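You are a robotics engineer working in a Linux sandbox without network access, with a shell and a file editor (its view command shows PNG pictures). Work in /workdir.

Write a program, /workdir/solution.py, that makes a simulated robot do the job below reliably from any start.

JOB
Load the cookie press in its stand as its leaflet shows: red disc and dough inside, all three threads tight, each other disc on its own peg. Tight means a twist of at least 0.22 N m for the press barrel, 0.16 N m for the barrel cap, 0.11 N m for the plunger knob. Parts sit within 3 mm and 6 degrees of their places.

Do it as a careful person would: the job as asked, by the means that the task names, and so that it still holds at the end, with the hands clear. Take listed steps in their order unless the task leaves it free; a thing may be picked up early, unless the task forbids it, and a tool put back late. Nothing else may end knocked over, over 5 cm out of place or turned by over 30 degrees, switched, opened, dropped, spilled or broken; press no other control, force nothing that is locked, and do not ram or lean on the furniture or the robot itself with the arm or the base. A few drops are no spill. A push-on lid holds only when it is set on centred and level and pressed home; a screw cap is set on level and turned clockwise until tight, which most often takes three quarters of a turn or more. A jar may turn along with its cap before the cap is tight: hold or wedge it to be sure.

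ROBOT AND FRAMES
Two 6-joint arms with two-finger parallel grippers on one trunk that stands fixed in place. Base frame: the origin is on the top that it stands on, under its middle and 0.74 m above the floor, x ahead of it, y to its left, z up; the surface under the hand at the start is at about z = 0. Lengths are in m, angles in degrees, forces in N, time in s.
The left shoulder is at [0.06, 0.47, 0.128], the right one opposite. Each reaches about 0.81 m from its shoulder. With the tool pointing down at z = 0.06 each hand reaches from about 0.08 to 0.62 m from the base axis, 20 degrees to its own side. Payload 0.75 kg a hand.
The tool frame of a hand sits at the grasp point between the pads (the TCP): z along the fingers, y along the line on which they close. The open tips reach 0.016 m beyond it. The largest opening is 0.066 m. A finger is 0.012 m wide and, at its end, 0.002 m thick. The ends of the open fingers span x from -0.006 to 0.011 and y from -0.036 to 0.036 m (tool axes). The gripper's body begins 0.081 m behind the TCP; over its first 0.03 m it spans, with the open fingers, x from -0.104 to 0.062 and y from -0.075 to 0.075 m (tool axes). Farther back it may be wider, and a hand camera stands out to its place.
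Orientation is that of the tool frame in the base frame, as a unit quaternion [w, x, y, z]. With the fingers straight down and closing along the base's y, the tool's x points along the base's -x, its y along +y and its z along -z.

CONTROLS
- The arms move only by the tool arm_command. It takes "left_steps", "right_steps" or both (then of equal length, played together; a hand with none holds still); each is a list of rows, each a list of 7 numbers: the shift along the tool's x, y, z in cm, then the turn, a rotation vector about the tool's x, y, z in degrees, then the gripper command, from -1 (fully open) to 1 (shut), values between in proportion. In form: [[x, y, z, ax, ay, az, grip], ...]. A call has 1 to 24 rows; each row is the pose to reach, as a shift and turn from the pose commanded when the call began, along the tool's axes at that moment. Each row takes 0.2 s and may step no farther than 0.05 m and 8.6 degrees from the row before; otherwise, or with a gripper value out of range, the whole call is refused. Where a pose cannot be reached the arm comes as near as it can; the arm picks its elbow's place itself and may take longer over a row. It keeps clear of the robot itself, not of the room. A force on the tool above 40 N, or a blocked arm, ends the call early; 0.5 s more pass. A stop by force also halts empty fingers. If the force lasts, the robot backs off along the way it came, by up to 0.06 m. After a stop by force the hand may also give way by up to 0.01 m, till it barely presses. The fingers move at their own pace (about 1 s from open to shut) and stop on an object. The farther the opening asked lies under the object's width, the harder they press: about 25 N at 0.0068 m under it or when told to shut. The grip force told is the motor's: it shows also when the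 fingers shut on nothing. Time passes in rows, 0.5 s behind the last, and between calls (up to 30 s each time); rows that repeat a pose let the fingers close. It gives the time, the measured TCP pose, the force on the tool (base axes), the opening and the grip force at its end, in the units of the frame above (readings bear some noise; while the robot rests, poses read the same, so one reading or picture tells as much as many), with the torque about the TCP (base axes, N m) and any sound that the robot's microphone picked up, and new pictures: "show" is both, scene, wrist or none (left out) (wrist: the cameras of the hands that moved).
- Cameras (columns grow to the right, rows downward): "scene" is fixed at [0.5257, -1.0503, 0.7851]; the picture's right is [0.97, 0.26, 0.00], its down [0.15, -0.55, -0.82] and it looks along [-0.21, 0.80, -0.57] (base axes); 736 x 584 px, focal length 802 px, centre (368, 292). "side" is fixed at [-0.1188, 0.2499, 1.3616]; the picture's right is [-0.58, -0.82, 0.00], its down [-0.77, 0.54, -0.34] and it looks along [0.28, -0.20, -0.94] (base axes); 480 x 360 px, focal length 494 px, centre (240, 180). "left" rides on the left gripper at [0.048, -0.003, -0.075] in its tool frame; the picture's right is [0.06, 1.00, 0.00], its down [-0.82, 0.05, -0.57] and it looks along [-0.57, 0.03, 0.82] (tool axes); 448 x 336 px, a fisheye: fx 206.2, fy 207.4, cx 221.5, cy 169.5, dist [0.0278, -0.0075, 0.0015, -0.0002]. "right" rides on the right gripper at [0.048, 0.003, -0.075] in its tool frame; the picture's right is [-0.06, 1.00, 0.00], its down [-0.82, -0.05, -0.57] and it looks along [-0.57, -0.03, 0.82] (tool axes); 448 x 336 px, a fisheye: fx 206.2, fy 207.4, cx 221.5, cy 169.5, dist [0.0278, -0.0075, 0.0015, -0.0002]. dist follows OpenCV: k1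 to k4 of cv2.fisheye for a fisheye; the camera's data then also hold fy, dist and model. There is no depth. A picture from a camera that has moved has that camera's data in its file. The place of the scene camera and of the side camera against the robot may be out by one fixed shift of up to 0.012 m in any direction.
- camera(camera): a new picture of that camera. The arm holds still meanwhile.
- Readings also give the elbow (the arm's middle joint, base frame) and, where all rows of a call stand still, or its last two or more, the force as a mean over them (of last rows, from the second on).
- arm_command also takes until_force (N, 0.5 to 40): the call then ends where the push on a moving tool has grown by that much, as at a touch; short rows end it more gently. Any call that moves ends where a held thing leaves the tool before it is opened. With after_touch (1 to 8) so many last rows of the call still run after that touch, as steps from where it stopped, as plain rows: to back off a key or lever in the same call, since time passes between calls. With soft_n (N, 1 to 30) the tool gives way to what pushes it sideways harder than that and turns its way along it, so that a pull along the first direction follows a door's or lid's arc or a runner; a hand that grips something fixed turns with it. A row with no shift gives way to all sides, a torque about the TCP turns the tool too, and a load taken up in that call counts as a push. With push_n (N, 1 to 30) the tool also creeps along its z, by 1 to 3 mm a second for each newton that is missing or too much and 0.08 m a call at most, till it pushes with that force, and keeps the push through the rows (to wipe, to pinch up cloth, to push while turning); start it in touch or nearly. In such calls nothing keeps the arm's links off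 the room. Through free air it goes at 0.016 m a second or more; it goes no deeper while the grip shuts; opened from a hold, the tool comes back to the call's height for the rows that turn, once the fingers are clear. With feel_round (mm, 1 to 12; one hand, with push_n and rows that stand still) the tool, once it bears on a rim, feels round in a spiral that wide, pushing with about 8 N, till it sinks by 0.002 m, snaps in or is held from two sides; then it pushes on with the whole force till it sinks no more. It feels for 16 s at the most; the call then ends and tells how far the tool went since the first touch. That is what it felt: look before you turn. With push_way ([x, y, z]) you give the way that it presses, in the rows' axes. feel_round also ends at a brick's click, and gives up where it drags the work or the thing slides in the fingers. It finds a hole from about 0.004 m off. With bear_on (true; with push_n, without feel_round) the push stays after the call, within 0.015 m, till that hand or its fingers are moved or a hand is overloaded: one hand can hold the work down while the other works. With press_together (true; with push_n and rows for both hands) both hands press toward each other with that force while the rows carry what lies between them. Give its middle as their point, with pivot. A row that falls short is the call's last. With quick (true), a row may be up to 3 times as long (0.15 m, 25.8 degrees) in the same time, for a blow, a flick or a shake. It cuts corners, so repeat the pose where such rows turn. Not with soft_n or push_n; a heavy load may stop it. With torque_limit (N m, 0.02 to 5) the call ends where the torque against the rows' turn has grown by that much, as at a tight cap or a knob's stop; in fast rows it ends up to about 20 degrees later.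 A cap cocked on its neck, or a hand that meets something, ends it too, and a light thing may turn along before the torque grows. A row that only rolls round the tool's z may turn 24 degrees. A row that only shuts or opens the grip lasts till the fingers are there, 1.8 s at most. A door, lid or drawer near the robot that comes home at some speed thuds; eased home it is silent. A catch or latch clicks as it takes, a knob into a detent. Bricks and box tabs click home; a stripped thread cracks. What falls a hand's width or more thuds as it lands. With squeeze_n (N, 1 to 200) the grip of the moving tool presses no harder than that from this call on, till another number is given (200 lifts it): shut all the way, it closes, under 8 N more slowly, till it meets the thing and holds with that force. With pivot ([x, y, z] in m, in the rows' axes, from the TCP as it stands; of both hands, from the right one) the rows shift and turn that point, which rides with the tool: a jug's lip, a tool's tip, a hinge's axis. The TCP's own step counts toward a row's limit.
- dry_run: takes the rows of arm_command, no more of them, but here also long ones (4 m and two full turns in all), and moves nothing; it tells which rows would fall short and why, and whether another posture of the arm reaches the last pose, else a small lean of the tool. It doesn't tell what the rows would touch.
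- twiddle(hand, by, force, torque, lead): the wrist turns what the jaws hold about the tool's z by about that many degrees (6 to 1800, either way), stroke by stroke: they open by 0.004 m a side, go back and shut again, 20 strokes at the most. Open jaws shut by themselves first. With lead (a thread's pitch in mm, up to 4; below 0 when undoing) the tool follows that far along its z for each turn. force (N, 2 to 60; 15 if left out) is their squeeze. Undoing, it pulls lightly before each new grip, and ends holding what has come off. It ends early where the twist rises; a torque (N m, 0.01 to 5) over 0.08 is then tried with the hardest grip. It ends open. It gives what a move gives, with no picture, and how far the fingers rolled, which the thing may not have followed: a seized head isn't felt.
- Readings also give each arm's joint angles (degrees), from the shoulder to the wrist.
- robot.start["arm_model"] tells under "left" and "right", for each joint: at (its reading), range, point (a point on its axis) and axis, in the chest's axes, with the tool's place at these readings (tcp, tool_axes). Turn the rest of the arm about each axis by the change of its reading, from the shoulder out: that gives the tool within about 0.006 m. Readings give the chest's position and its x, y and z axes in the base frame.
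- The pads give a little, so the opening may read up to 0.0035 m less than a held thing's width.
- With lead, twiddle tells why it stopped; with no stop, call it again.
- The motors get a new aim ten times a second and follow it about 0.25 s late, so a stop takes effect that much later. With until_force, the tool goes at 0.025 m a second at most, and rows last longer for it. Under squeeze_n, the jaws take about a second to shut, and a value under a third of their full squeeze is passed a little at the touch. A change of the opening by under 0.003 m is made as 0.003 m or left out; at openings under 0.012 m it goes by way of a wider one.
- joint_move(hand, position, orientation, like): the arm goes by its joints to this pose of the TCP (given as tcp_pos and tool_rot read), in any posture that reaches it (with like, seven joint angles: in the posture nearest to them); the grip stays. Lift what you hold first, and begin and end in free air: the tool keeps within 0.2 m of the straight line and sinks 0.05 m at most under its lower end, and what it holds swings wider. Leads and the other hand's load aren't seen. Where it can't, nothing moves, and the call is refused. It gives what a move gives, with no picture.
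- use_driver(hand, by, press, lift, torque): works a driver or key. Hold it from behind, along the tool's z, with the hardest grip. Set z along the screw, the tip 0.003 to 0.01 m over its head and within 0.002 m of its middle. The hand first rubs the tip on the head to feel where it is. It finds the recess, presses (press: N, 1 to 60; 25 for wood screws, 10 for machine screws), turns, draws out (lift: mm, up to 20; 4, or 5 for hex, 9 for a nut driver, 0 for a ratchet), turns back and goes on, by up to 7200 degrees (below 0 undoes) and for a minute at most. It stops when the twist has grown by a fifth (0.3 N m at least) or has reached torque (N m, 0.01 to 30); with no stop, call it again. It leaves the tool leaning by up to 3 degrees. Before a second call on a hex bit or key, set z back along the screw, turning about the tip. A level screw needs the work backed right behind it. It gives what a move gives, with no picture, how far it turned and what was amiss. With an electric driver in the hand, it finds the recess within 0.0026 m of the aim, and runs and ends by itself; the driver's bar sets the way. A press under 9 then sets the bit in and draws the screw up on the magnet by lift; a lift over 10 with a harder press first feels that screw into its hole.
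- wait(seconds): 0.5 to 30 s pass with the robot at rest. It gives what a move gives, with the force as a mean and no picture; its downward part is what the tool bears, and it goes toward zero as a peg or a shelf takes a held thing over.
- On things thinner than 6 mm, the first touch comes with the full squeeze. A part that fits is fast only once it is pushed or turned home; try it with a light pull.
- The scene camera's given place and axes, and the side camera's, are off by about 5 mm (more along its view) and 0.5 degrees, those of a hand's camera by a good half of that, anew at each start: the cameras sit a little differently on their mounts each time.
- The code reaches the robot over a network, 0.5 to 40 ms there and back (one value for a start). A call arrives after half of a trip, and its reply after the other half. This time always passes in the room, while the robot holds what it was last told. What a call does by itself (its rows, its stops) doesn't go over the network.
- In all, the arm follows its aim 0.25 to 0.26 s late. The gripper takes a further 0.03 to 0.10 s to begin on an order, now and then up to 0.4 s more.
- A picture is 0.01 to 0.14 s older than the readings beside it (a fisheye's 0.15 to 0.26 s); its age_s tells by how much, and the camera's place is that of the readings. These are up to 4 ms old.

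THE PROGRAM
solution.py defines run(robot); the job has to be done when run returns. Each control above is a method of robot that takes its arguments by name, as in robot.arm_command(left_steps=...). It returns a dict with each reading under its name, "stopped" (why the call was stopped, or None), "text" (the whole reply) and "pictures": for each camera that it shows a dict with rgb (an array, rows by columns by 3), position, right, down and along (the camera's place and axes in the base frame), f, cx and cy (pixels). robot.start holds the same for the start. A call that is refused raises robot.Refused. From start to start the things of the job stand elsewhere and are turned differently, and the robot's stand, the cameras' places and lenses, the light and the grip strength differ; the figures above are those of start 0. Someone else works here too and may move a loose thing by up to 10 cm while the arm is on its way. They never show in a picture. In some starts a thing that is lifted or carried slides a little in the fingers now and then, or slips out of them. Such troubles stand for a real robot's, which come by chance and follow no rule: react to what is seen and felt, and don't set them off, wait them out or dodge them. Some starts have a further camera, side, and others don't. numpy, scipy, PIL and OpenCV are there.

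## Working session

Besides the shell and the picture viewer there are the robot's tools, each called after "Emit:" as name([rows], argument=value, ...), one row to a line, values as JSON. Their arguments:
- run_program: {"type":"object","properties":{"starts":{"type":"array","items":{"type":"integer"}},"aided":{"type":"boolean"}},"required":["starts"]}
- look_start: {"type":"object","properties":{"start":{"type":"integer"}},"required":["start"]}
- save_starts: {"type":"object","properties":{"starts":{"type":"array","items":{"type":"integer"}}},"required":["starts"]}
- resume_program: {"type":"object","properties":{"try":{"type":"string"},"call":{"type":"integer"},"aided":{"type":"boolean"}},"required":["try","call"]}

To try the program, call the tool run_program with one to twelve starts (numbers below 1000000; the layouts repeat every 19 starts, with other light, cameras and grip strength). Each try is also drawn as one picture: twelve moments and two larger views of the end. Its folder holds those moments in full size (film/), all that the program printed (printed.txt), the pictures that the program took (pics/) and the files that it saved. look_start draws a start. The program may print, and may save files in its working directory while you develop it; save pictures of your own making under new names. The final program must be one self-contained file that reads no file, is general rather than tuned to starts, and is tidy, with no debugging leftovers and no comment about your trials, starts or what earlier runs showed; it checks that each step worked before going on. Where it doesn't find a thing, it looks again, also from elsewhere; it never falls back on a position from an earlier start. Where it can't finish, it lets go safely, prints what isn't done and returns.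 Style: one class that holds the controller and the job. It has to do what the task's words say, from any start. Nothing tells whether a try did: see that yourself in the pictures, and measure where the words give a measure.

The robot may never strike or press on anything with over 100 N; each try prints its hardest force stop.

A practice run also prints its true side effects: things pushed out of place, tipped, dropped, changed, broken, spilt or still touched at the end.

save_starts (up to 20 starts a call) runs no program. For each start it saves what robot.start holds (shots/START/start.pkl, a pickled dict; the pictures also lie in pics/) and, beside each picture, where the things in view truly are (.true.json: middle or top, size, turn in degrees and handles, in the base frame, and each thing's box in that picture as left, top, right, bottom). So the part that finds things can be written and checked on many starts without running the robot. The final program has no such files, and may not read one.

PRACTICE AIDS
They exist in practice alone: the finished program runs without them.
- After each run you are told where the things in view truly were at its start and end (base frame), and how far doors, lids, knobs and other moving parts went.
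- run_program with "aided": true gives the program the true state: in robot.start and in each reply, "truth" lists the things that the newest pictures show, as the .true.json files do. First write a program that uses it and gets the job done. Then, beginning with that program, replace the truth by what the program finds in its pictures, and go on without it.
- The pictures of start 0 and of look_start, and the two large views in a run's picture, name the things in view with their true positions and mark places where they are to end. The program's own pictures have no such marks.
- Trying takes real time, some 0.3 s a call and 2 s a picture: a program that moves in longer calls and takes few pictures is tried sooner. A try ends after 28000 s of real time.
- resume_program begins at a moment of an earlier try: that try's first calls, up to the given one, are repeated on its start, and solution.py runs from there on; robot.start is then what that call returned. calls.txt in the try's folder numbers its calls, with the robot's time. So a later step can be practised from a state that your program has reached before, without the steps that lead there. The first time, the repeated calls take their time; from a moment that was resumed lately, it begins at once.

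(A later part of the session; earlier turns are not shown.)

```bash
cd /workdir && ls && wc -l src/*.py x1.py devbase.py && cat src/a_head.py src/b_vision.py
```

```text
build.py
core.py
devbase.py
dv.py
e1.py
e2.py
e3.py
e4.py
ef.py
lib0.py
lib1.py
lib2.py
mont.py
pics
runs
shots
solution.py
src
start0
t1.py
t10.py
t11.py
t12.py
t13.py
t2.py
t3.py
t4.py
t5.py
t6.py
t7.py
t8.py
t9.py
v
x1.py
  132 src/a_head.py
  230 src/b_vision.py
  295 src/c_motion.py
  118 src/d_see.py
   20 src/e_hands.py
   98 x1.py
   59 devbase.py
  952 total
"""Load the cookie press as its leaflet shows.

The leaflet's order is: nose ring into the stand, red disc into the ring, barrel, dough,
plunger, cap, knob, and last the blue, green and yellow discs onto their pegs.

The arms' readings are some degrees off, so each arm first calibrates itself on the stand,
whose shape is known. Parts are then found and measured with the hand cameras. Lengths are
in metres and angles in radians; poses are 4 x 4 matrices in the base frame.
"""
from types import SimpleNamespace

import cv2
import numpy as np
from scipy.optimize import least_squares
from scipy.spatial.transform import Rotation

DEG = np.pi / 180
UP = np.array([0.0, 0.0, 1.0])

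# The arm: its six joints among the seven that are read, and its gripper.
JOINTS = [0, 1, 3, 4, 5, 6]
OPENING = 0.066
TIP = 0.015
PAD = np.array([0.004, 0, 0.010])
LEAST_BEND = 9 * DEG
# Where friction leaves each joint against its aim, after a move down and after a move up.
FRICTION_LAG = np.array([[0.15, 1.1, 0.3, 0.25, 0.45, 0.35], [-0.15, -0.3, -0.55, -0.25, 0.0, -0.35]]) * DEG
# Spheres (x, y, z, radius) in the tool frame; a finger's y counts from its pad.
FINGER_SPHERES = np.array([[4, 2, 10, 4], [2, 7, -8, 9], [0, 13, -28, 16], [8, 17, -50, 20], [-14, 17, -55, 18]]) / 1e3
BODY_SPHERES = np.array([[-6, y, -98, 28] for y in (-50, -25, 0, 25, 50)] + [
    [49, 0, -78, 15], [-85, 0, -112, 31], [-48, 0, -125, 25], [0, 0, -145, 40], [0, 0, -195, 40]]) / 1e3
FINGER_OUTLINE = np.array([[9, 0, 15], [-1, 0, 15], [-27, 7, -52], [-32, 8, -75], [-32, 90, -80], [20, 90, -80],
                           [25, 32, -57], [27, 26, -44], [19.5, 25, -37.5]]) / 1e3
MAST_SPHERES = np.array([[0, 0, 20, 55], [0, 0, 70, 45]] + [[-0.3 * z, 0, 90 + z, 28] for z in range(20, 420, 30)]) / 1e3

# The stand, with x from its well to its end peg.
STAND_HALF = np.array([0.115, 0.065])
STAND_TOP = 0.026
WELL_X, WELL_RADIUS, WELL_FLOOR = -0.068, 0.032, 0.022
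BOSS_RADIUS, BOSS_TOP, PEG_TOP = 0.014, 0.0365, 0.055
PEGS = {"blue": (0.012, 0.032), "green": (0.012, -0.032), "yellow": (0.076, 0.0)}

# Each part's frame sits in the middle of its foot, with z along its axis.
PARTS = {name: SimpleNamespace(radius=radius, height=height) for name, radius, height in (
    ("ring", 0.031, 0.020), ("barrel", 0.0265, 0.100), ("dough", 0.0215, 0.060), ("plunger", 0.023, 0.090),
    ("cap", 0.031, 0.017), ("knob", 0.020, 0.031), ("red", 0.026, 0.006), ("blue", 0.026, 0.006),
    ("green", 0.026, 0.006), ("yellow", 0.026, 0.006))}

# The leaflet leans away from the robot; its frame sits in the middle of its foot.
LEAFLET_HALF_WIDTH, LEAFLET_DEPTH, LEAFLET_HEIGHT = 0.21, 0.193, 0.265

# The part of the table on which things are looked for: least and greatest x and y.
TABLE = np.array([[-0.04, -0.46], [0.66, 0.52]])
# How far ahead and to either side the arms may go.
ROOM = (0.73, 0.59)


class Trouble(Exception):
    """A step did not go as planned."""


# ---------------------------------------------------------------- geometry

def pose(position=(0, 0, 0), rotation=None):
    result = np.eye(4)
    result[:3, 3] = position
    if rotation is not None:
        result[:3, :3] = rotation
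    return result


def turn(vector):
    """Rotation matrix of a rotation vector."""
    return cv2.Rodrigues(np.asarray(vector, float))[0]


def turn_y(angle):
    c, s = np.cos(angle), np.sin(angle)
    return np.array([[c, 0, s], [0, 1, 0], [-s, 0, c]])


def turn_z(angle):
    c, s = np.cos(angle), np.sin(angle)
    return np.array([[c, -s, 0], [s, c, 0], [0, 0, 1]])


def nudge(x):
    """Pose of a shift x[:3] and a rotation vector x[3:]."""
    return pose(x[:3], turn(x[3:]))


def as_nudge(frame):
    return np.r_[frame[:3, 3], Rotation.from_matrix(frame[:3, :3]).as_rotvec()]


def inverse(frame):
    return pose(-frame[:3, :3].T @ frame[:3, 3], frame[:3, :3].T)


def apply(frame, points):
    return np.asarray(points) @ frame[:3, :3].T + frame[:3, 3]


def shifted(frame, shift):
    return pose(frame[:3, 3] + shift, frame[:3, :3])


def heading(vector):
    return np.arctan2(vector[1], vector[0])


def length(vector):
    return np.linalg.norm(vector, axis=-1)


def wrapped(angle):
    return (angle + np.pi) % (2 * np.pi) - np.pi


def pointing(yaw, pitch=0.0):
    """Tool axes with the fingers down, leaning by `pitch` toward the heading `yaw`."""
    return turn_z(yaw) @ turn_y(np.pi - pitch)


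def grasp_frame(height, lean):
    """A part's frame in the tool frame, when the pads hold it at `height` and lean from its axis."""
    axes = pointing(0, lean)
    return inverse(pose(height * UP - axes @ PAD, axes))


def on_table(x, y, yaw=0.0, z=0.0):
    return pose((x, y, z), turn_z(yaw))


# ---------------------------------------------------------------- cameras

def project(view, points):
    """Pixels of points in a fisheye picture."""
    local = (points - view.pose[:3, 3]) @ view.pose[:3, :3]
    radius = np.hypot(local[..., 0], local[..., 1]) + 1e-12
    angle = np.arctan2(radius, local[..., 2])
    bent = angle * np.polyval(view.lens, np.minimum(angle, 1.6) ** 2)
    return view.centre + view.focal * local[..., :2] * (bent / radius)[..., None]


def sample(image, pixels):
    """Bilinear samples of an image at a two-dimensional array of pixels; zero outside it."""
    pixels = pixels.astype(np.float32)
    return cv2.remap(image, pixels[..., 0], pixels[..., 1], cv2.INTER_LINEAR)


def blurred(image, sigma):
    return cv2.GaussianBlur(image, (0, 0), sigma)


def open_pixels(view, tool, gap):
    """One where the picture shows the room, zero on the fingers and outside the lens's circle."""
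    rows, columns = view.rgb.shape[:2]
    mask = np.zeros((rows, columns), np.uint8)
    cv2.circle(mask, tuple(int(c) for c in view.centre), int(1.1 * view.focal[0]), 1, -1)
    corners = FINGER_OUTLINE + (0, gap / 2, 0)
    outline = np.linspace(corners, np.roll(corners, -1, 0), 8, axis=1).reshape(-1, 3)
    for side in (-1, 1):
        cv2.fillPoly(mask, [project(view, apply(tool, outline * (1, side, 1))).round().astype(np.int32)], 0)
    return cv2.erode(mask, np.ones((2 * view.margin + 1,) * 2, np.uint8)).astype(np.float32)


def balanced(rgb, free):
    """The picture with its greys made neutral."""
    rgb = rgb.astype(np.float32)
    pixels = rgb[::3, ::3][free[::3, ::3] > 0]
    greys = pixels[(np.ptp(pixels, axis=1) < 0.2 * pixels.max(1)) & (pixels.max(1) < 245) & (pixels.min(1) > 50)]
    if len(greys) < 200:
        return rgb
    tint = np.median(greys / greys.mean(1, keepdims=True), axis=0)
    return (rgb / tint).astype(np.float32)


def channel(view, name):
    """An image that is bright where the picture has the named colour."""
    r, g, b = view.rgb[..., 0], view.rgb[..., 1], view.rgb[..., 2]
    return {"light": lambda: (r + g + b) / 3, "dark": lambda: -(r + g + b) / 3, "wood": lambda: r - b,
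            "red": lambda: r - g, "green": lambda: g - r, "blue": lambda: b - r, "yellow": lambda: g - b}[name]()


# ---------------------------------------------------------------- fitting shapes to edges
# A shape is a function from the eye's place in its own frame to the curves that show from
# there. A curve runs so that its colour lies on the left, seen from the eye.

def curve(points, tangents, colour, weight=1.0, signed=True):
    return SimpleNamespace(points=points, tangents=tangents, colour=colour, weight=weight, signed=signed)


def line(start, end, colour, weight=1.0, signed=True, spacing=0.005):
    start, end = np.array(start, float), np.array(end, float)
    count = max(2, int(length(end - start) / spacing))
    points = start + (np.arange(count)[:, None] + 0.5) / count * (end - start)
    return curve(points, np.tile(end - start, (count, 1)), colour, weight, signed)


def circle(radius, z, colour, inside=True, weight=1.0, signed=True, centre=(0, 0), shown=None, count=60):
    """A circle seen from above, with its colour inside or outside; `shown` picks points by place and outward way."""
    angles = np.arange(count) * 2 * np.pi / count
    outward = np.c_[np.cos(angles), np.sin(angles), np.zeros(count)]
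    points = radius * outward + (*centre, z)
    keep = shown(points, outward) if shown else slice(None)
    return curve(points[keep], np.cross(UP, outward)[keep] * (1 if inside else -1), colour, weight, signed)


def outline(eye, profile, colour, weight=1.0, signed=True):
    """The outline of a convex solid turned about z; its profile (radius, z in mm) runs from foot to top."""
    profile = np.array([(0, profile[0][1]), *profile, (0, profile[-1][1])]) / 1e3
    normals = np.diff(profile, axis=0)[:, ::-1] * (1, -1)

    def facing(points, outward, k):
        return ((eye - points) * (normals[k, 0] * outward + normals[k, 1] * UP)).sum(1) > 0

    curves = [circle(*profile[k], colour, upper, weight, signed, count=int(12 + 1600 * profile[k, 0]),
                     shown=lambda p, o: (facing(p, o, k) == upper) & (facing(p, o, k - 1) != upper))
              for k in range(1, len(profile) - 1) for upper in (True, False)]
    for low, high, normal in zip(profile[1:-2], profile[2:-1], normals[1:-1]):
        cosine = (low[0] - normal[1] / normal[0] * (eye[2] - low[1])) / (length(eye[:2]) + 1e-9)
        for side in (1, -1) if abs(cosine) < 1 else ():
            outward = turn_z(heading(eye) + side * np.arccos(cosine))[:, 0]
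            ends = [radius * outward + z * UP for radius, z in (low, high)]
            curves.append(line(*ends[::side], colour, weight, signed, 0.004))
    return curves


def stand_shape(eye):
    corners = np.c_[STAND_HALF * [(-1, -1), (1, -1), (1, 1), (-1, 1)], np.full(4, STAND_TOP)]
    curves = []
    for start, end in zip(corners, np.roll(corners, -1, 0)):
        facing = (eye - start) @ np.cross(end - start, UP) / length(end - start) / length(eye)
        if not 0 < facing < 0.15:
            curves.append(line(start, end, "wood"))
        if facing > 0.15:
            curves.append(line(start * (1, 1, 0), end * (1, 1, 0), "wood", 0.2))
    curves.append(circle(WELL_RADIUS, STAND_TOP, "light", inside=False, centre=(WELL_X, 0), count=48))
    return curves + [circle(BOSS_RADIUS, BOSS_TOP, "light", weight=0.5, centre=peg, count=20) for peg in PEGS.values()]


def part_shape(name):
    """The edges by which a part is known."""
    def near(points, outward, eye):
        return ((eye - points) * outward).sum(1) > 0.15 * length(eye - points)

    def ring(eye):
        return [circle(0.0306, 0.02, "light"), circle(0.0272, 0.02, "light", inside=False)]

    def barrel(eye):
        return [circle(0.0263, z + 0.0014 * way, "dark", way < 0, shown=lambda p, o: near(p, o, eye))
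                for z in (0.017, 0.083) for way in (-1, 1)]

    def plunger(eye):
        return [circle(0.0227, 0.008, "light")] + outline(eye, [(5, 12), (5, 80)], "light", 0.5, False)[-2:]

    def cap(eye):
        return outline(eye, [(30.4, 0), (30.4, 16), (29.6, 17)], "red") + [circle(0.0065, 0.017, "red", inside=False, count=16)]

    return {"ring": ring, "barrel": barrel, "plunger": plunger, "cap": cap,
            "dough": lambda eye: outline(eye, [(19, 0), (21.3, 2), (21.3, 58), (19, 60)], "wood"),
            "knob": lambda eye: outline(eye, [(13, 12), (19.7, 17), (19.7, 25), (13, 31)], "dark"),
            }.get(name, lambda eye: outline(eye, [(25.2, 0), (25.9, 1), (25.9, 5), (25.2, 6)], name))


def find_edges(view, shape, frame, reach):
    """For each point of a shape: the strongest edge within `reach` pixels across its curve."""
    steps = np.arange(-reach - 1, reach + 1.01, 0.5)
    images, found = {}, []
    for each in shape(apply(inverse(frame), view.pose[:3, 3])):
        if not len(each.points):
            continue
        if each.colour not in images:
            images[each.colour] = blurred(channel(view, each.colour), max(0.5, reach / 10))
        pixels = project(view, apply(frame, each.points))
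        along = project(view, apply(frame, each.points + 1e-4 * each.tangents)) - pixels
        along /= length(along)[:, None] + 1e-15
        across = along[:, ::-1] * (-1, 1)
        probes = pixels[:, None] + steps[:, None] * across[:, None]
        profile = sum(sample(images[each.colour], probes + k * along[:, None]) for k in (-1, 0, 1)) / 3
        slope = (profile[:, :-4] - profile[:, 4:]) / 2
        free = sample(view.free, probes)[:, 2:-2] > 0.99
        slope = (slope if each.signed else np.abs(slope)) * free
        peak = np.argmax(slope * np.exp(-0.5 * (steps[2:-2] / reach) ** 2), axis=1)
        inner = np.clip(peak, 1, slope.shape[1] - 2)
        before, top, after = (slope[np.arange(len(peak)), inner + k] for k in (-1, 0, 1))
        offset = steps[inner + 2] + np.clip(0.25 * (before - after) / np.minimum(before - 2 * top + after, -1e-6), -0.4, 0.4)
        visible = free[:, slope.shape[1] // 2] * each.weight
        strength = np.clip((top - 1.2) / 5, 0, 1) * (peak == inner) * (before > 0) * (after > 0)
        found.append((each.points, pixels + offset[:, None] * across, across, visible, strength))
    return [np.concatenate(column) for column in zip(*found)]


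def fit(views, shape, frame, doubt, reaches=(8, 4, 2.5, 2.5), axes=None):
    """Move a shape's pose till its curves lie on the pictures' edges.

    `doubt` is the spread of the first guess: three shifts and three turns about the shape's
    origin, along `axes`. `share` in the result is the part of the visible outline that fits.
    """
    pivot = pose(frame[:3, 3], axes)
    local = inverse(pivot) @ frame
    prior = 1 / np.asarray(doubt, float) ** 2
    x = np.zeros(6)
    for reach in reaches:
        edges = [(view, *find_edges(view, shape, pivot @ nudge(x) @ local, reach)) for view in views]
        visible, strength = (np.concatenate([each[k] for each in edges]) for k in (4, 5))

        def misses(x):
            moved = pivot @ nudge(x) @ local
            return np.concatenate([((project(view, apply(moved, points)) - pixels) * across).sum(1)
                                   for view, points, pixels, across, _, _ in edges])

        miss = misses(x)
        slopes = np.stack([(misses(x + 1e-5 * e) - miss) / 1e-5 for e in np.eye(6)], axis=1)
        step = np.zeros(6)
        for scale in reach * np.array([0.8, 0.5, 0.3, 0.2, 0.2]):
            weights = visible * strength / (1 + ((miss + slopes @ step) / scale) ** 2) / (0.25 * reach) ** 2
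            information = slopes.T @ (slopes * weights[:, None])
            step = -np.linalg.solve(information + np.diag(prior), slopes.T @ (weights * miss) + prior * x)
        x = x + step
    support = (visible * np.minimum(2 * strength, 1) * (np.abs(misses(x)) < 1.0)).sum()
    return SimpleNamespace(pose=pivot @ nudge(x) @ local, information=information, support=support,
                           share=support / max(visible.sum(), 1), visible=visible.sum())


# ---------------------------------------------------------------- searching the table

def table_grid(cell, z, bounds=TABLE):
    x, y = np.meshgrid(*(np.arange(bounds[0][k], bounds[1][k], cell) for k in (0, 1)))
    return np.stack([x, y, np.full(x.shape, z)], axis=-1)


def kernel_grid(cell, radius):
    steps = np.arange(-int(radius / cell), int(radius / cell) + 1) * cell
    return np.meshgrid(steps, steps)


def matched(image, kernel):
    return cv2.filter2D(image.astype(np.float32), -1, kernel.astype(np.float32), borderType=cv2.BORDER_CONSTANT)


def is_wood(rgb):
    r, g, b = rgb[..., 0], rgb[..., 1], rgb[..., 2]
    return (r - b > 0.3 * r + 4) & (g - b > 0.3 * (r - b)) & (g - b < 0.72 * (r - b))


def stand_guess(view):
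    """The pose at which the stand's top covers the most wood in one picture, up to a half turn."""
    cell = 0.005
    grid = table_grid(cell, STAND_TOP)
    pixels = project(view, grid)
    wood = np.where(is_wood(sample(view.rgb, pixels)), 1.0, -1.0) * (sample(view.free, pixels) > 0.99)
    x, y = kernel_grid(cell, 0.16)
    best, guess = -np.inf, None
    for yaw in np.arange(0, 180, 4) * DEG:
        beyond = np.maximum(np.abs(x * np.cos(yaw) + y * np.sin(yaw)) - STAND_HALF[0],
                            np.abs(y * np.cos(yaw) - x * np.sin(yaw)) - STAND_HALF[1])
        score = matched(wood, (beyond < 0) - 0.7 * ((beyond > 0) & (beyond < 0.02)))
        if score.max() > best:
            best, guess = score.max(), on_table(*grid.reshape(-1, 3)[score.argmax(), :2], yaw)
    return guess
```

```bash
cd /workdir && cat src/c_motion.py
```

```text
class CookiePressLoader:
    """Drives both arms through the job."""

    def __init__(self, robot):
        self.robot = robot
        self.arms = [self.describe_arm(name, robot.start) for name in ("left", "right")]
        self.reply = None
        self.note(robot.start)
        self.stand = None
        self.leaflet = None
        self.places = {}
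        self.placed = []
        self.survey_views = []

    # ------------------------------------------------------------ kinematics
    # Joint angles here are true ones: the readings plus the offsets that calibration finds.

    @staticmethod
    def describe_arm(name, start):
        model = start["arm_model"][name]
        points = np.array(model["point"])
        upper = points[3] - points[1]
        side = np.sign(points[1][1])
        sign = np.where([1, 0, 0, 1, 0, 1], np.sign(model["axis"][0][2]), 1)
        return SimpleNamespace(
            name=name, side=side, sign=sign, shoulder=points[1] + np.round(start["chest position"], 3),
            upper=length(upper), crank=np.arccos(upper[2] / length(upper)) - model["at"][1] * DEG,
            fore=length(points[5] - points[3]), hand=length(model["tcp"] - points[5]),
            limits=np.sort(np.array(model["range"])[JOINTS] * DEG * sign[:, None], axis=1),
            offsets=np.zeros(6), mount=np.zeros(6), calibrated=False, lag=FRICTION_LAG.copy(),
            read=None, aim=None, gap=OPENING, grip=-1.0, held=None, grasp=None)

    @staticmethod
    def chain(arm, q):
        """The elbow, the wrist and the tool's pose."""
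        swing = turn_z(q[0])
        elbow = arm.shoulder + arm.upper * (swing @ turn_y(q[1] + arm.crank))[:, 2]
        fore = swing @ turn_y(q[1] + q[2])
        wrist = elbow + arm.fore * fore[:, 2]
        axes = fore @ turn_z(q[3]) @ turn_y(q[4]) @ turn_z(q[5])
        return elbow, wrist, pose(wrist + arm.hand * axes[:, 2], axes)

    def forward(self, arm, q):
        return self.chain(arm, q)[2]

    @staticmethod
    def reach(arm, bend=LEAST_BEND):
        return np.sqrt(arm.upper ** 2 + arm.fore ** 2 + 2 * arm.upper * arm.fore * np.cos(bend))

    @staticmethod
    def wrist_joints(arm, wrist):
        """The first three joint angles that put the wrist at a point within reach."""
        way = wrist - arm.shoulder
        bend = np.arccos(np.clip((way @ way - arm.upper ** 2 - arm.fore ** 2) / (2 * arm.upper * arm.fore), -1, 1))
        lean = np.arctan2(length(way[:2]), way[2]) - np.arctan2(arm.fore * np.sin(bend), arm.upper + arm.fore * np.cos(bend))
        return np.array([heading(way), lean - arm.crank, bend + arm.crank])

    def solve(self, arm, tool, near=None, bend=LEAST_BEND):
        """Joint angles for a tool pose, in the posture nearest to `near`; None if there are none."""
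        wrist = tool[:3, 3] - arm.hand * tool[:3, 2]
        if length(wrist - arm.shoulder) > self.reach(arm, bend) + 1e-9:
            return None
        first = self.wrist_joints(arm, wrist)
        rest = (turn_z(first[0]) @ turn_y(first[1] + first[2])).T @ tool[:3, :3]
        roll, pitch, spin = heading(rest[:, 2]), np.arccos(np.clip(rest[2, 2], -1, 1)), np.arctan2(rest[2, 1], -rest[2, 0])
        postures = [np.r_[first, roll, pitch, spin], np.r_[first, wrapped(roll + np.pi), -pitch, wrapped(spin + np.pi)]]
        near = np.zeros(6) if near is None else near
        q = min(postures, key=lambda each: abs(each[3] - near[3]))
        return q if (np.abs(q - arm.offsets - arm.limits.mean(1)) < np.ptp(arm.limits, axis=1) / 2 - 2 * DEG).all() else None

    def joints(self, arm):
        return arm.read + arm.offsets

    def tool(self, arm):
        return self.forward(arm, self.joints(arm))

    def other(self, arm):
        return self.arms[arm is self.arms[0]]

    # ------------------------------------------------------------ talking to the robot

    def note(self, reply):
        """Take in a reply's readings; the tool's position sharpens the rounded joint angles."""
        self.reply = reply
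        for arm in self.arms:
            q = np.array(reply[arm.name + "_joint angles"])[JOINTS] * DEG * arm.sign
            at = self.forward(arm, q)[:3, 3]
            slopes = np.stack([(self.forward(arm, q + 1e-5 * e)[:3, 3] - at) / 1e-5 for e in np.eye(6)], axis=1)
            arm.read = q + slopes.T @ np.linalg.solve(slopes @ slopes.T + 0.02 * np.eye(3), reply[arm.name + "_tcp_pos"] - at)
            arm.gap = reply[arm.name + "_finger_gap"]
            if arm.aim is None:
                arm.aim = arm.read - arm.lag.mean(0)
        return reply

    def send(self, arm, aims, **options):
        """Play joint aims, in the readings' terms, as rows. Returns why they ended early, or None."""
        fine = [arm.aim]
        for q in aims:
            step = as_nudge(inverse(self.forward(arm, fine[-1])) @ self.forward(arm, q))
            fine.extend(np.linspace(fine[-1], q, 2 + int(max(length(step[:3]) / 0.04, length(step[3:]) / (7.5 * DEG))))[1:])
        for first in range(1, len(fine), 24):
            batch = fine[first:first + 24]
            origin = inverse(self.forward(arm, arm.aim))
            steps = [as_nudge(origin @ self.forward(arm, q)) for q in batch]
            rows = [[*(100 * step[:3]).tolist(), *(step[3:] / DEG).tolist(), arm.grip] for step in steps]
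            reply = self.robot.arm_command(**{arm.name + "_steps": rows}, **options)
            ended = reply["stopped"] or ("out of reach" if "out of reach" in reply["text"] else None)
            arm.aim = None if ended else batch[-1]
            self.note(reply)
            if ended:
                return ended
        return None

    def follow(self, arm, path, free=True, **options):
        """Move through true joint angles, aiming each joint ahead by its friction.

        In free air the friction is learnt from where the joints come to rest.
        """
        aims, aim, at, rising = [], arm.aim, arm.read, np.full(6, -1)
        for q in path:
            q = q - arm.offsets
            moves = np.abs(q - at) > np.array([0.025, 0.025, 0.04, 0.08, 0.06, 0.25]) * DEG
            rising = np.where(moves, q > at, rising)
            aim = np.where(moves, q - arm.lag[rising, np.arange(6)], aim)
            at = np.where(moves, q, at)
            aims.append(aim)
        ended = self.send(arm, aims + aims[-1:], **options)
        if free and ended:
            raise Trouble(f"the {arm.name} arm was stopped: {ended}")
        if free:
            for joint in np.flatnonzero(rising >= 0):
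                usual, lag = FRICTION_LAG[rising[joint], joint], arm.lag[rising[joint], joint]
                lag += 0.8 * (arm.read[joint] - aim[joint] - lag)
                arm.lag[rising[joint], joint] = np.clip(lag, usual - 1.5 * DEG, usual + 1.5 * DEG)
        return ended

    def straight(self, arm, q, goal, step=0.02):
        """Joint angles along a straight line of the tool from `q` to a pose; None if out of reach."""
        start = self.forward(arm, q)
        way = as_nudge(inverse(start) @ goal)
        count = int(np.ceil(max(length(way[:3]) / step, length(way[3:]) / (5 * DEG), 1)))
        path = [q]
        for k in range(1, count + 1):
            path.append(self.solve(arm, start @ nudge(way * k / count), path[-1], bend=0.5 * LEAST_BEND))
            if path[-1] is None or np.abs(path[-1] - path[-2]).max() > 25 * DEG:
                return None
        return path[1:]

    def glide(self, arm, goal, step=0.02, free=True, **options):
        path = self.straight(arm, self.joints(arm), goal, step)
        if path is None:
            raise Trouble(f"the {arm.name} arm cannot reach {goal[:3, 3].round(3)}")
        return self.follow(arm, path, free, **options)

    def miss(self, arm, goal, point=(0, 0, 0)):
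        """Where a point that rides with the tool is, against where it would be at the goal."""
        return apply(self.tool(arm), point) - apply(goal, point)

    def settle(self, arm, goal, within=0.0004, step=0.02, point=(0, 0, 0)):
        """Glide to a pose and correct till a point of the tool rests there; height counts half."""
        for _ in range(7):
            self.glide(arm, goal, step)
            tilt = length(self.tool(arm)[:3, 2] - goal[:3, 2])
            if length(self.miss(arm, goal, point) * (1, 1, 0.5)) < within and tilt < 0.4 * DEG + 10 * within:
                break

    def swing(self, arm, q, splits=3):
        """Go to joint angles by the joints; this also tells exactly where the arm is aimed."""
        aim = q - arm.offsets - FRICTION_LAG.mean(0)
        tool = self.forward(arm, aim)
        try:
            reply = self.robot.joint_move(
                hand=arm.name, position=tool[:3, 3].tolist(),
                orientation=np.roll(Rotation.from_matrix(tool[:3, :3]).as_quat(), 1).tolist(),
                like=np.insert(aim * arm.sign / DEG, 2, 0).tolist())
        except self.robot.Refused as refusal:
            if not splits:
                raise Trouble(f"the {arm.name} arm found no way: {refusal}") from refusal
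            for stop in ((self.joints(arm) + q) / 2, q):
                self.swing(arm, stop, splits - 1)
            return
        arm.aim, arm.lag = None if reply["stopped"] else aim, (arm.lag + FRICTION_LAG) / 2
        self.note(reply)
        if reply["stopped"] or np.abs(self.joints(arm) - q).max() > 20 * DEG:
            arm.aim = arm.read - arm.lag.mean(0)
            raise Trouble(f"the {arm.name} arm did not arrive: {reply['stopped']}")

    def set_fingers(self, arm, gap, squeeze=200):
        arm.grip = float(np.clip(1 - 2 * gap / OPENING, -1, 1))
        return self.send(arm, [arm.aim] * 4, squeeze_n=squeeze)

    # ------------------------------------------------------------ keeping clear

    def spheres(self, arm, q, gap=None):
        """Spheres that cover the arm, the hand and what it holds."""
        elbow, wrist, tool = self.chain(arm, q)
        finger = FINGER_SPHERES + (0, (arm.gap if gap is None else gap) / 2, 0, 0)
        local = [BODY_SPHERES, np.stack([finger, finger * (1, -1, 1, 1)], axis=1).reshape(-1, 4)]
        if arm.held:
            part = PARTS[arm.held]
            heights = np.linspace(0.008, part.height - 0.008, 1 + int(part.height / 0.025))
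            rim = circle(part.radius - 0.008, 0, None, count=8).points
            points = apply(arm.grasp, (rim + heights[:, None, None] * UP).reshape(-1, 3))
            local.append(np.c_[points, np.full(len(points), 0.009)])
        local = np.vstack(local)
        corner = arm.shoulder + arm.upper * (turn_z(q[0]) @ turn_y(q[1]))[:, 2]
        return np.vstack([np.r_[corner, 0.02], np.c_[np.linspace(elbow, wrist, 8)[:-1], np.full(7, 0.04)],
                          np.c_[apply(tool, local[:, :3]), local[:, 3]]])

    def clearance(self, arm, path, ignore=(), gap=None, landing=False):
        """For each posture of a path, the least distance of the arm from the room and the robot.

        When `landing`, the fingertips and what they hold may come down to the table or the stand.
        """
        own = np.array([self.spheres(arm, q, gap) for q in path])
        excused = 0.02 * landing * (own[..., 3] < 0.01)
        points, other = own[..., :3], self.other(arm)

        def from_box(frame, half, top):
            local = apply(inverse(frame), points)
            return length(np.maximum(np.abs(local) - (*half, top), 0))

        def from_post(centre, radius, top):
            return np.hypot(np.maximum(length(points[..., :2] - centre[:2]) - radius, 0), np.maximum(points[..., 2] - top, 0))

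        rooms = [points[..., 2] + excused, ROOM[0] - points[..., 0], ROOM[1] - np.abs(points[..., 1])]
        for each in self.arms:
            rooms += [from_post(each.shoulder, 0.105, 0.015), from_post(each.shoulder, 0.07, 0.15)]
        balls = MAST_SPHERES if "arm" in ignore else np.vstack([MAST_SPHERES, self.spheres(other, self.joints(other))])
        rooms.append((length(points[:, :, None] - balls[:, :3]) - balls[:, 3]).min(-1))
        ahead, aside, up = np.moveaxis(apply(inverse(on_table(0.42, 0) if self.leaflet is None else self.leaflet), points), -1, 0)
        before = (up * LEAFLET_DEPTH - ahead * LEAFLET_HEIGHT) / np.hypot(LEAFLET_DEPTH, LEAFLET_HEIGHT)
        beside = 0 if self.leaflet is None else np.maximum(np.abs(aside) - LEAFLET_HALF_WIDTH, 0)
        rooms.append(np.hypot(np.maximum(np.maximum(before, up - LEAFLET_HEIGHT), 0), beside))
        rooms.append(np.maximum(points[..., 1] - TABLE[0, 1] + 0.04, points[..., 2] - 0.16))
        if not self.places:
            rooms.append(points[..., 2] - 0.09)
        if self.stand is not None and "stand" not in ignore:
            rooms.append(from_box(self.stand, STAND_HALF, STAND_TOP) + excused)
            rooms += [from_post(apply(self.stand, (*peg, 0)), BOSS_RADIUS, PEG_TOP)
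                      for name, peg in PEGS.items() if name not in ignore]
        for name, frame in self.places.items():
            if name not in ignore and name != arm.held:
                part = PARTS[name]
                local = apply(inverse(frame), points)
                beyond = np.abs(local[..., 2] - part.height / 2) - part.height / 2
                rooms.append(np.hypot(np.maximum(length(local[..., :2]) - part.radius, 0), np.maximum(beyond, 0)))
        return (np.min(rooms, axis=0) - own[..., 3]).min(1)

    def raised(self, arm, q, rise, tuck=0.0):
        """A posture with the wrist higher by `rise`, and drawn in by `tuck` or as far as that needs."""
        way = self.chain(arm, q)[1] - arm.shoulder + rise * UP
        out = min(length(way[:2]) - tuck, np.sqrt(max(self.reach(arm) ** 2 - way[2] ** 2, 0)))
        first = self.wrist_joints(arm, arm.shoulder + turn_z(q[0]) @ (max(out, 0.15), 0, way[2]))
        pitch = q[4] + (q[1] + q[2] - first[1] - first[2]) * np.cos(q[3])
        return np.r_[first, q[3], np.clip(pitch, *(arm.limits[4] + (6 * DEG, -6 * DEG))), q[5]]

    def travel(self, arm, goal, margin=0.025):
        """Go to a posture: up, across and down, as low as keeps clear of everything."""
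        start = self.joints(arm)
        heights = [self.forward(arm, q)[2, 3] for q in (start, goal)]
        ends = np.minimum(self.clearance(arm, [start, goal]) - 0.004, margin)
        best, route = -np.inf, None
        for tuck, level in [(t, z) for t in (0, 0.08) for z in (0.0, 0.09, 0.13, 0.17, 0.21, 0.25, 0.3, 0.35)]:
            up, down = ([self.raised(arm, q, max(level - z, 0) * share, tuck * share ** 2)
                         for share in np.linspace(0, 1, 2 + int((max(level - z, 0) + 2 * tuck) / 0.025))]
                        for q, z in zip((start, goal), heights))
            across = np.linspace(up[-1], down[-1], 3 + int(length(up[-1] - down[-1]) / (4 * DEG)))
            travelled = np.array([self.forward(arm, q)[:3, 3] for q in across])
            wanted = np.minimum(np.minimum(ends[0] + 0.3 * length(travelled - self.forward(arm, start)[:3, 3]),
                                           ends[1] + 0.3 * length(travelled - self.forward(arm, goal)[:3, 3])), margin)
            spare = min((self.clearance(arm, across) - wanted).min(), self.clearance(arm, up).min() - ends[0],
                        self.clearance(arm, down).min() - ends[1])
            if spare > best:
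                best, route = spare, (up, down)
            if spare >= 0:
                break
        if best < -0.6 * margin:
            raise Trouble(f"the {arm.name} arm has no clear way")
        up, down = route
        if np.abs(up[-1] - start).max() > DEG:
            self.follow(arm, up[1:])
        parts = 1 + int(abs(down[-1][0] - up[-1][0]) / (60 * DEG))
        for q in np.linspace(up[-1], down[-1], parts + 1)[1:]:
            self.swing(arm, q)
        if np.abs(down[-1] - goal).max() > DEG:
            self.follow(arm, down[-2::-1])

    def park(self, arm):
        """Draw an arm back to its own side of the table."""
        q = self.solve(arm, pose(arm.shoulder + (0.22, -0.06 * arm.side, 0.14), pointing(-15 * DEG * arm.side)))
        if np.abs(q - self.joints(arm)).max() > 5 * DEG:
            self.travel(arm, q)
```

```bash
cd /workdir && cat src/d_see.py src/e_hands.py devbase.py build.py
```

```text
    # ------------------------------------------------------------ seeing

    def look(self, arm):
        """A picture from a hand's camera, taken at rest."""
        self.note(self.robot.wait(seconds=0.5))
        picture = self.robot.camera(camera=arm.name)["pictures"][arm.name]
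        axes = Rotation.from_matrix(np.c_[picture["right"], picture["down"], picture["along"]]).as_matrix()
        view = SimpleNamespace(
            arm=arm, read=arm.read, rgb=picture["rgb"], margin=3 if arm.calibrated else 9,
            seat=inverse(self.forward(arm, arm.read)) @ pose(picture["position"], axes),
            focal=np.array([picture["f"], picture["fy"]]), centre=np.array([picture["cx"], picture["cy"]]),
            lens=np.r_[picture["dist"][::-1], 1.0])
        view.pose = self.camera_pose(view, arm.offsets, arm.mount)
        view.tool = self.tool(arm)
        view.free = open_pixels(view, view.tool, arm.gap)
        view.rgb = balanced(view.rgb, view.free)
        return view

    def camera_pose(self, view, offsets, mount):
        return self.forward(view.arm, view.read + offsets) @ view.seat @ nudge(mount)

    def viewpoint(self, arm, target, axes, distance):
        """A clear posture with these tool axes that shows a point beyond the fingertips, or None."""
        camera = np.array([0.048, 0, -0.075])
        sight = np.array([-0.27, 0, 0.96])
        q = self.solve(arm, pose(target - axes @ (camera + distance * sight), axes))
        return q if q is not None and abs(q[4]) > 15 * DEG and self.clearance(arm, [q])[0] > 0.025 else None

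    def bearing(self, arm, point):
        return heading(point[:2] - arm.shoulder[:2])

    def sight_stand(self, view, guess=None):
        """The stand's pose as one picture shows it, or None."""
        if guess is None:
            guess = stand_guess(view)
            guesses, reaches = [guess, guess @ on_table(0, 0, np.pi)], (14, 10, 6, 4, 2.5, 2.5)
        else:
            guesses, reaches = [guess], (10, 6, 4, 2.5, 2.5)
        fits = [fit([view], stand_shape, each, [0.02] * 3 + [0.08] * 3, reaches) for each in guesses]
        best = max(fits, key=lambda each: each.support)
        return best if best.support > 85 and best.share > 0.72 else None

    def adjust(self, sightings):
        """Fit joint offsets, camera mounts and the stand's place to all sightings of the stand."""
        stand = self.stand
        spread = np.r_[np.tile(np.r_[np.array([1, 1, 1.5, 3, 3, 3]) * DEG, 0.002, 0.002, 0.003, [0.4 * DEG] * 3], 2), 1, 1, 1]

        def errors(x):
            frame = on_table(*x[24:26]) @ stand @ on_table(0, 0, x[26])
            rows = []
            for view, seen, weight in sightings:
                own = x[:12] if view.arm is self.arms[0] else x[12:24]
                measured = self.camera_pose(view, own[:6], own[6:]) @ seen
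                error = weight @ np.r_[frame[:3, 3] - measured[:3, 3], as_nudge(frame @ inverse(measured))[3:]]
                rows.append(error / (1 + error @ error / 30) ** 0.25)
            return np.r_[np.concatenate(rows), x / spread]

        start = np.r_[np.concatenate([np.r_[arm.offsets, arm.mount] for arm in self.arms]), 0, 0, 0]
        result = least_squares(errors, start, x_scale=np.minimum(spread, 0.01), max_nfev=12)
        for arm, own in zip(self.arms, result.x[:24].reshape(2, 12)):
            arm.offsets, arm.mount = own[:6], own[6:]
        self.stand = on_table(*result.x[24:26]) @ stand @ on_table(0, 0, result.x[26])
        return length(result.fun[:-27].reshape(-1, 6))

    def record(self, view, sighting):
        """What `adjust` needs of a sighting: the stand in the camera's frame and the weight of that."""
        floor = np.diag([0.00015] * 3 + [0.05 * DEG] * 3) ** 2
        spread = np.linalg.inv(sighting.information + np.eye(6)) + floor
        return view, inverse(view.pose) @ sighting.pose, np.linalg.cholesky(np.linalg.inv(spread)).T

    def find_stand(self, arm):
        """Look over the table from one place after another till the stand shows whole."""
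        targets = [np.array([x, y * arm.side, 0]) for x, y in ((0.27, 0), (0.25, 0.12), (0.35, 0), (0.17, 0), (0.3, -0.1), (0.3, 0.25))]
        if self.stand is not None:
            targets.insert(0, self.stand[:3, 3])
        for target in targets:
            for _ in range(2):
                postures = [self.viewpoint(arm, target, pointing(self.bearing(arm, target), pitch * DEG), distance)
                            for pitch in (0, 10, 20, 30) for distance in (0.3, 0.26, 0.34)]
                postures = [q for q in postures if q is not None]
                if not postures:
                    break
                self.travel(arm, postures[0])
                view = self.look(arm)
                sighting = self.sight_stand(view)
                if sighting:
                    return view, sighting
                target = stand_guess(view)[:3, 3]
        raise Trouble("the stand is not to be seen")

    def calibrate(self):
        """Show each hand's camera the stand from many sides, to learn how the readings are off."""
        sightings = []
        for arm in self.arms:
            self.park(self.other(arm))
            view, sighting = self.find_stand(arm)
            if self.stand is None:
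                self.stand = on_table(*sighting.pose[:2, 3], heading(sighting.pose[:, 0]))
            sightings.append(self.record(view, sighting))
            self.adjust(sightings)
            for spin, pitch, lean in ((0, 10, 25), (60, 30, 10), (115, 5, 0), (60, 0, -15), (0, 40, 0), (0, -8, 0),
                                      (-60, 0, 15), (-115, 5, 0), (-60, 30, -10), (0, 10, -25)):
                target = apply(self.stand, STAND_TOP * UP)
                postures = [self.viewpoint(arm, target, turn_z(self.bearing(arm, target)) @ turn((lean * DEG, 0, 0))
                                           @ pointing(0, (pitch + more) * DEG) @ turn_z(spin * DEG), distance)
                            for more in (0, 8, 16, 24) for distance in (0.23, 0.26, 0.3)]
                postures = [q for q in postures if q is not None]
                if not postures:
                    continue
                self.travel(arm, postures[0])
                view = self.look(arm)
                sighting = self.sight_stand(view, self.stand) or self.sight_stand(view)
                if sighting:
                    sightings.append(self.record(view, sighting))
                    self.adjust(sightings)
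            arm.calibrated = True
        return sightings

    # ------------------------------------------------------------ choosing grasps

    def stance(self, arm, frame, grasp, rise, ignore, gap=OPENING, spins=None):
        """The best tool pose for holding a part at `frame`, with a free way up by `rise`, and its cost."""
        best = SimpleNamespace(cost=np.inf)
        for spin in np.arange(0, 360, 15) * DEG if spins is None else spins:
            tool = frame @ on_table(0, 0, spin) @ inverse(grasp)
            path = [self.solve(arm, shifted(tool, z * UP)) for z in (0, rise / 2, rise)]
            if abs(tool[2, 1]) > 0.2 or any(q is None for q in path):
                continue
            q = np.array(path)
            cost = (0.8 * np.abs(q[:, 3]).max() + 0.25 * np.abs(q[:, 5]).max()
                    + 6 * max(25 * DEG - np.abs(q[:, 4]).min(), 0) + 2 * max(30 * DEG - q[:, 2].min(), 0))
            if cost < best.cost and np.ptp(q, axis=0).max() < 50 * DEG:
                room = self.clearance(arm, path, ignore, gap, landing=True).min()
                cost += 150 * max(0.015 - room, 0) if room > 0.001 else np.inf
                if cost < best.cost:
                    best = SimpleNamespace(cost=cost, tool=tool, spin=spin, q=path[0], room=room)
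        return best
import pickle, time, traceback, copy, sys
np.set_printoptions(suppress=True, linewidth=200, precision=2)
class Spy:
    """logs calls"""
    def __init__(s, robot):
        s._r=robot; s.start=robot.start; s.Refused=robot.Refused; s.n=0; s.log=[]; s.truth={}
        for t in robot.start.get('truth') or []: s.truth[t['name']]=t
    def __getattr__(s, name):
        f=getattr(s._r,name)
        def g(**k):
            try: o=f(**k)
            except s.Refused as e:
                print('REFUSED',name,e,{a:np.round(b,3).tolist() for a,b in k.items() if a in('position','like')}); raise
            s.n+=1
            for t in o.get('truth') or []: s.truth[t['name']]=t
            s.log.append((s.n,name,k,{a:b for a,b in o.items() if a not in('pictures','truth')}))
            extra=[l for l in o['text'].split('\n') if not l.startswith(('t:','left_','right_','chest','taken')) and 'joints allow' not in l]
            if extra and name!='dry_run': print(f'   [{s.n} {name} t={o.get("t")}]',' | '.join(extra)[:400])
            return o
        return g
class Dev(CookiePressLoader):
    def __init__(s, robot):
        s.views=[]
        super().__init__(Spy(robot))
    def look(s, arm, *a, **k):
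        v=super().look(arm,*a,**k); v.n=s.robot.n; v.held=arm.held; v.grasp=arm.grasp; v.gap=arm.gap
        d=dict(vars(v)); d['arm']=arm.name; d['rgb']=np.clip(v.rgb,0,255).astype(np.uint8); d['free']=v.free.astype(np.uint8); d['truth']=dict(s.robot.truth); d['stand']=s.stand; d['places']=dict(s.places); d['t']=s.reply['t']
        s.views.append(d)
        return v
    def dump(s):
        import gzip
        with gzip.open('dev.pkl.gz','wb',compresslevel=1) as f: pickle.dump(dict(views=s.views,log=s.robot.log,start={k:v for k,v in s.robot.start.items() if k!='pictures'},arms=s.arms),f)
    def checkpoint(s,tag):
        d={k:v for k,v in vars(s).items() if k not in('robot','views')}
        pickle.dump((d,s.robot.n,s.robot.truth),open(f'ck_{tag}.pkl','wb')); print(f'== checkpoint {tag} call {s.robot.n} t={s.reply["t"]}')
    @classmethod
    def restore(cls,robot,path):
        s=cls.__new__(cls); d,n,truth=pickle.load(open(path,'rb')); vars(s).update(d); s.robot=Spy(robot); s.robot.n=n; s.robot.truth=truth; s.views=[]
        return s
    NAMES=dict(stand='press stand',ring='nose ring',barrel='press barrel',dough='chilled dough log',plunger='press plunger',cap='barrel cap',knob='plunger knob',leaflet='press leaflet',red='red disc',blue='blue disc',green='green disc',yellow='yellow disc',saucer='white saucer',drainer='ribbed drainer')
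    def true(s,name): return s.robot.truth.get(s.NAMES[name])
    def true_frame(s,name):
        t=s.true(name)
        if t is None: return None
        R=turn_z(t['yaw']*DEG)@turn_y(t['tilt']*DEG) if t['tilt']>45 else turn_z(t['yaw']*DEG)
        return pose(np.array(t['centre'])-R[:,2]*PARTS[name].height/2,R)
    def cheat(s):
        for n in PARTS:
            f=s.true_frame(n)
            if f is not None: s.places[n]=f
        t=s.true('leaflet')
        if t: s.leaflet=on_table(t['centre'][0],t['centre'][1],(t['yaw']+90)*DEG)@on_table(-0.0965,0)
    def tell(s,*names,cam='scene'):
        s.robot.camera(camera=cam)
        for n in names:
            t=s.true(n); print('   truth',n,{k:v for k,v in t.items() if k not in('name','box','size')})
    def say(s,arm,tag=''):
        r=s.reply; T=s.tool(arm)
        print(f'{tag} [{s.robot.n}] t={r["t"]} tcp {(T[:3,3]*1000).round(1)} z-axis {(T[:2,2]/DEG).round(1)} F {r[arm.name+"_wrist_force"]} M {r[arm.name+"_wrist_torque"]} gap {arm.gap*1000:.1f} gf {r[arm.name+"_gripper_force"]} stop {r["stopped"]}')
import sys,glob
parts=sorted(glob.glob('src/[a-y]_*.py'))
s=''.join(open(p).read() for p in parts)
open('core.py','w').write(s)
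if len(sys.argv)>1: s+='\n'+open('devbase.py').read()+''.join('\n'+open(f).read() for f in sys.argv[1:])
else: s+=open('src/z_run.py').read()
open('solution.py','w').write(s)
```

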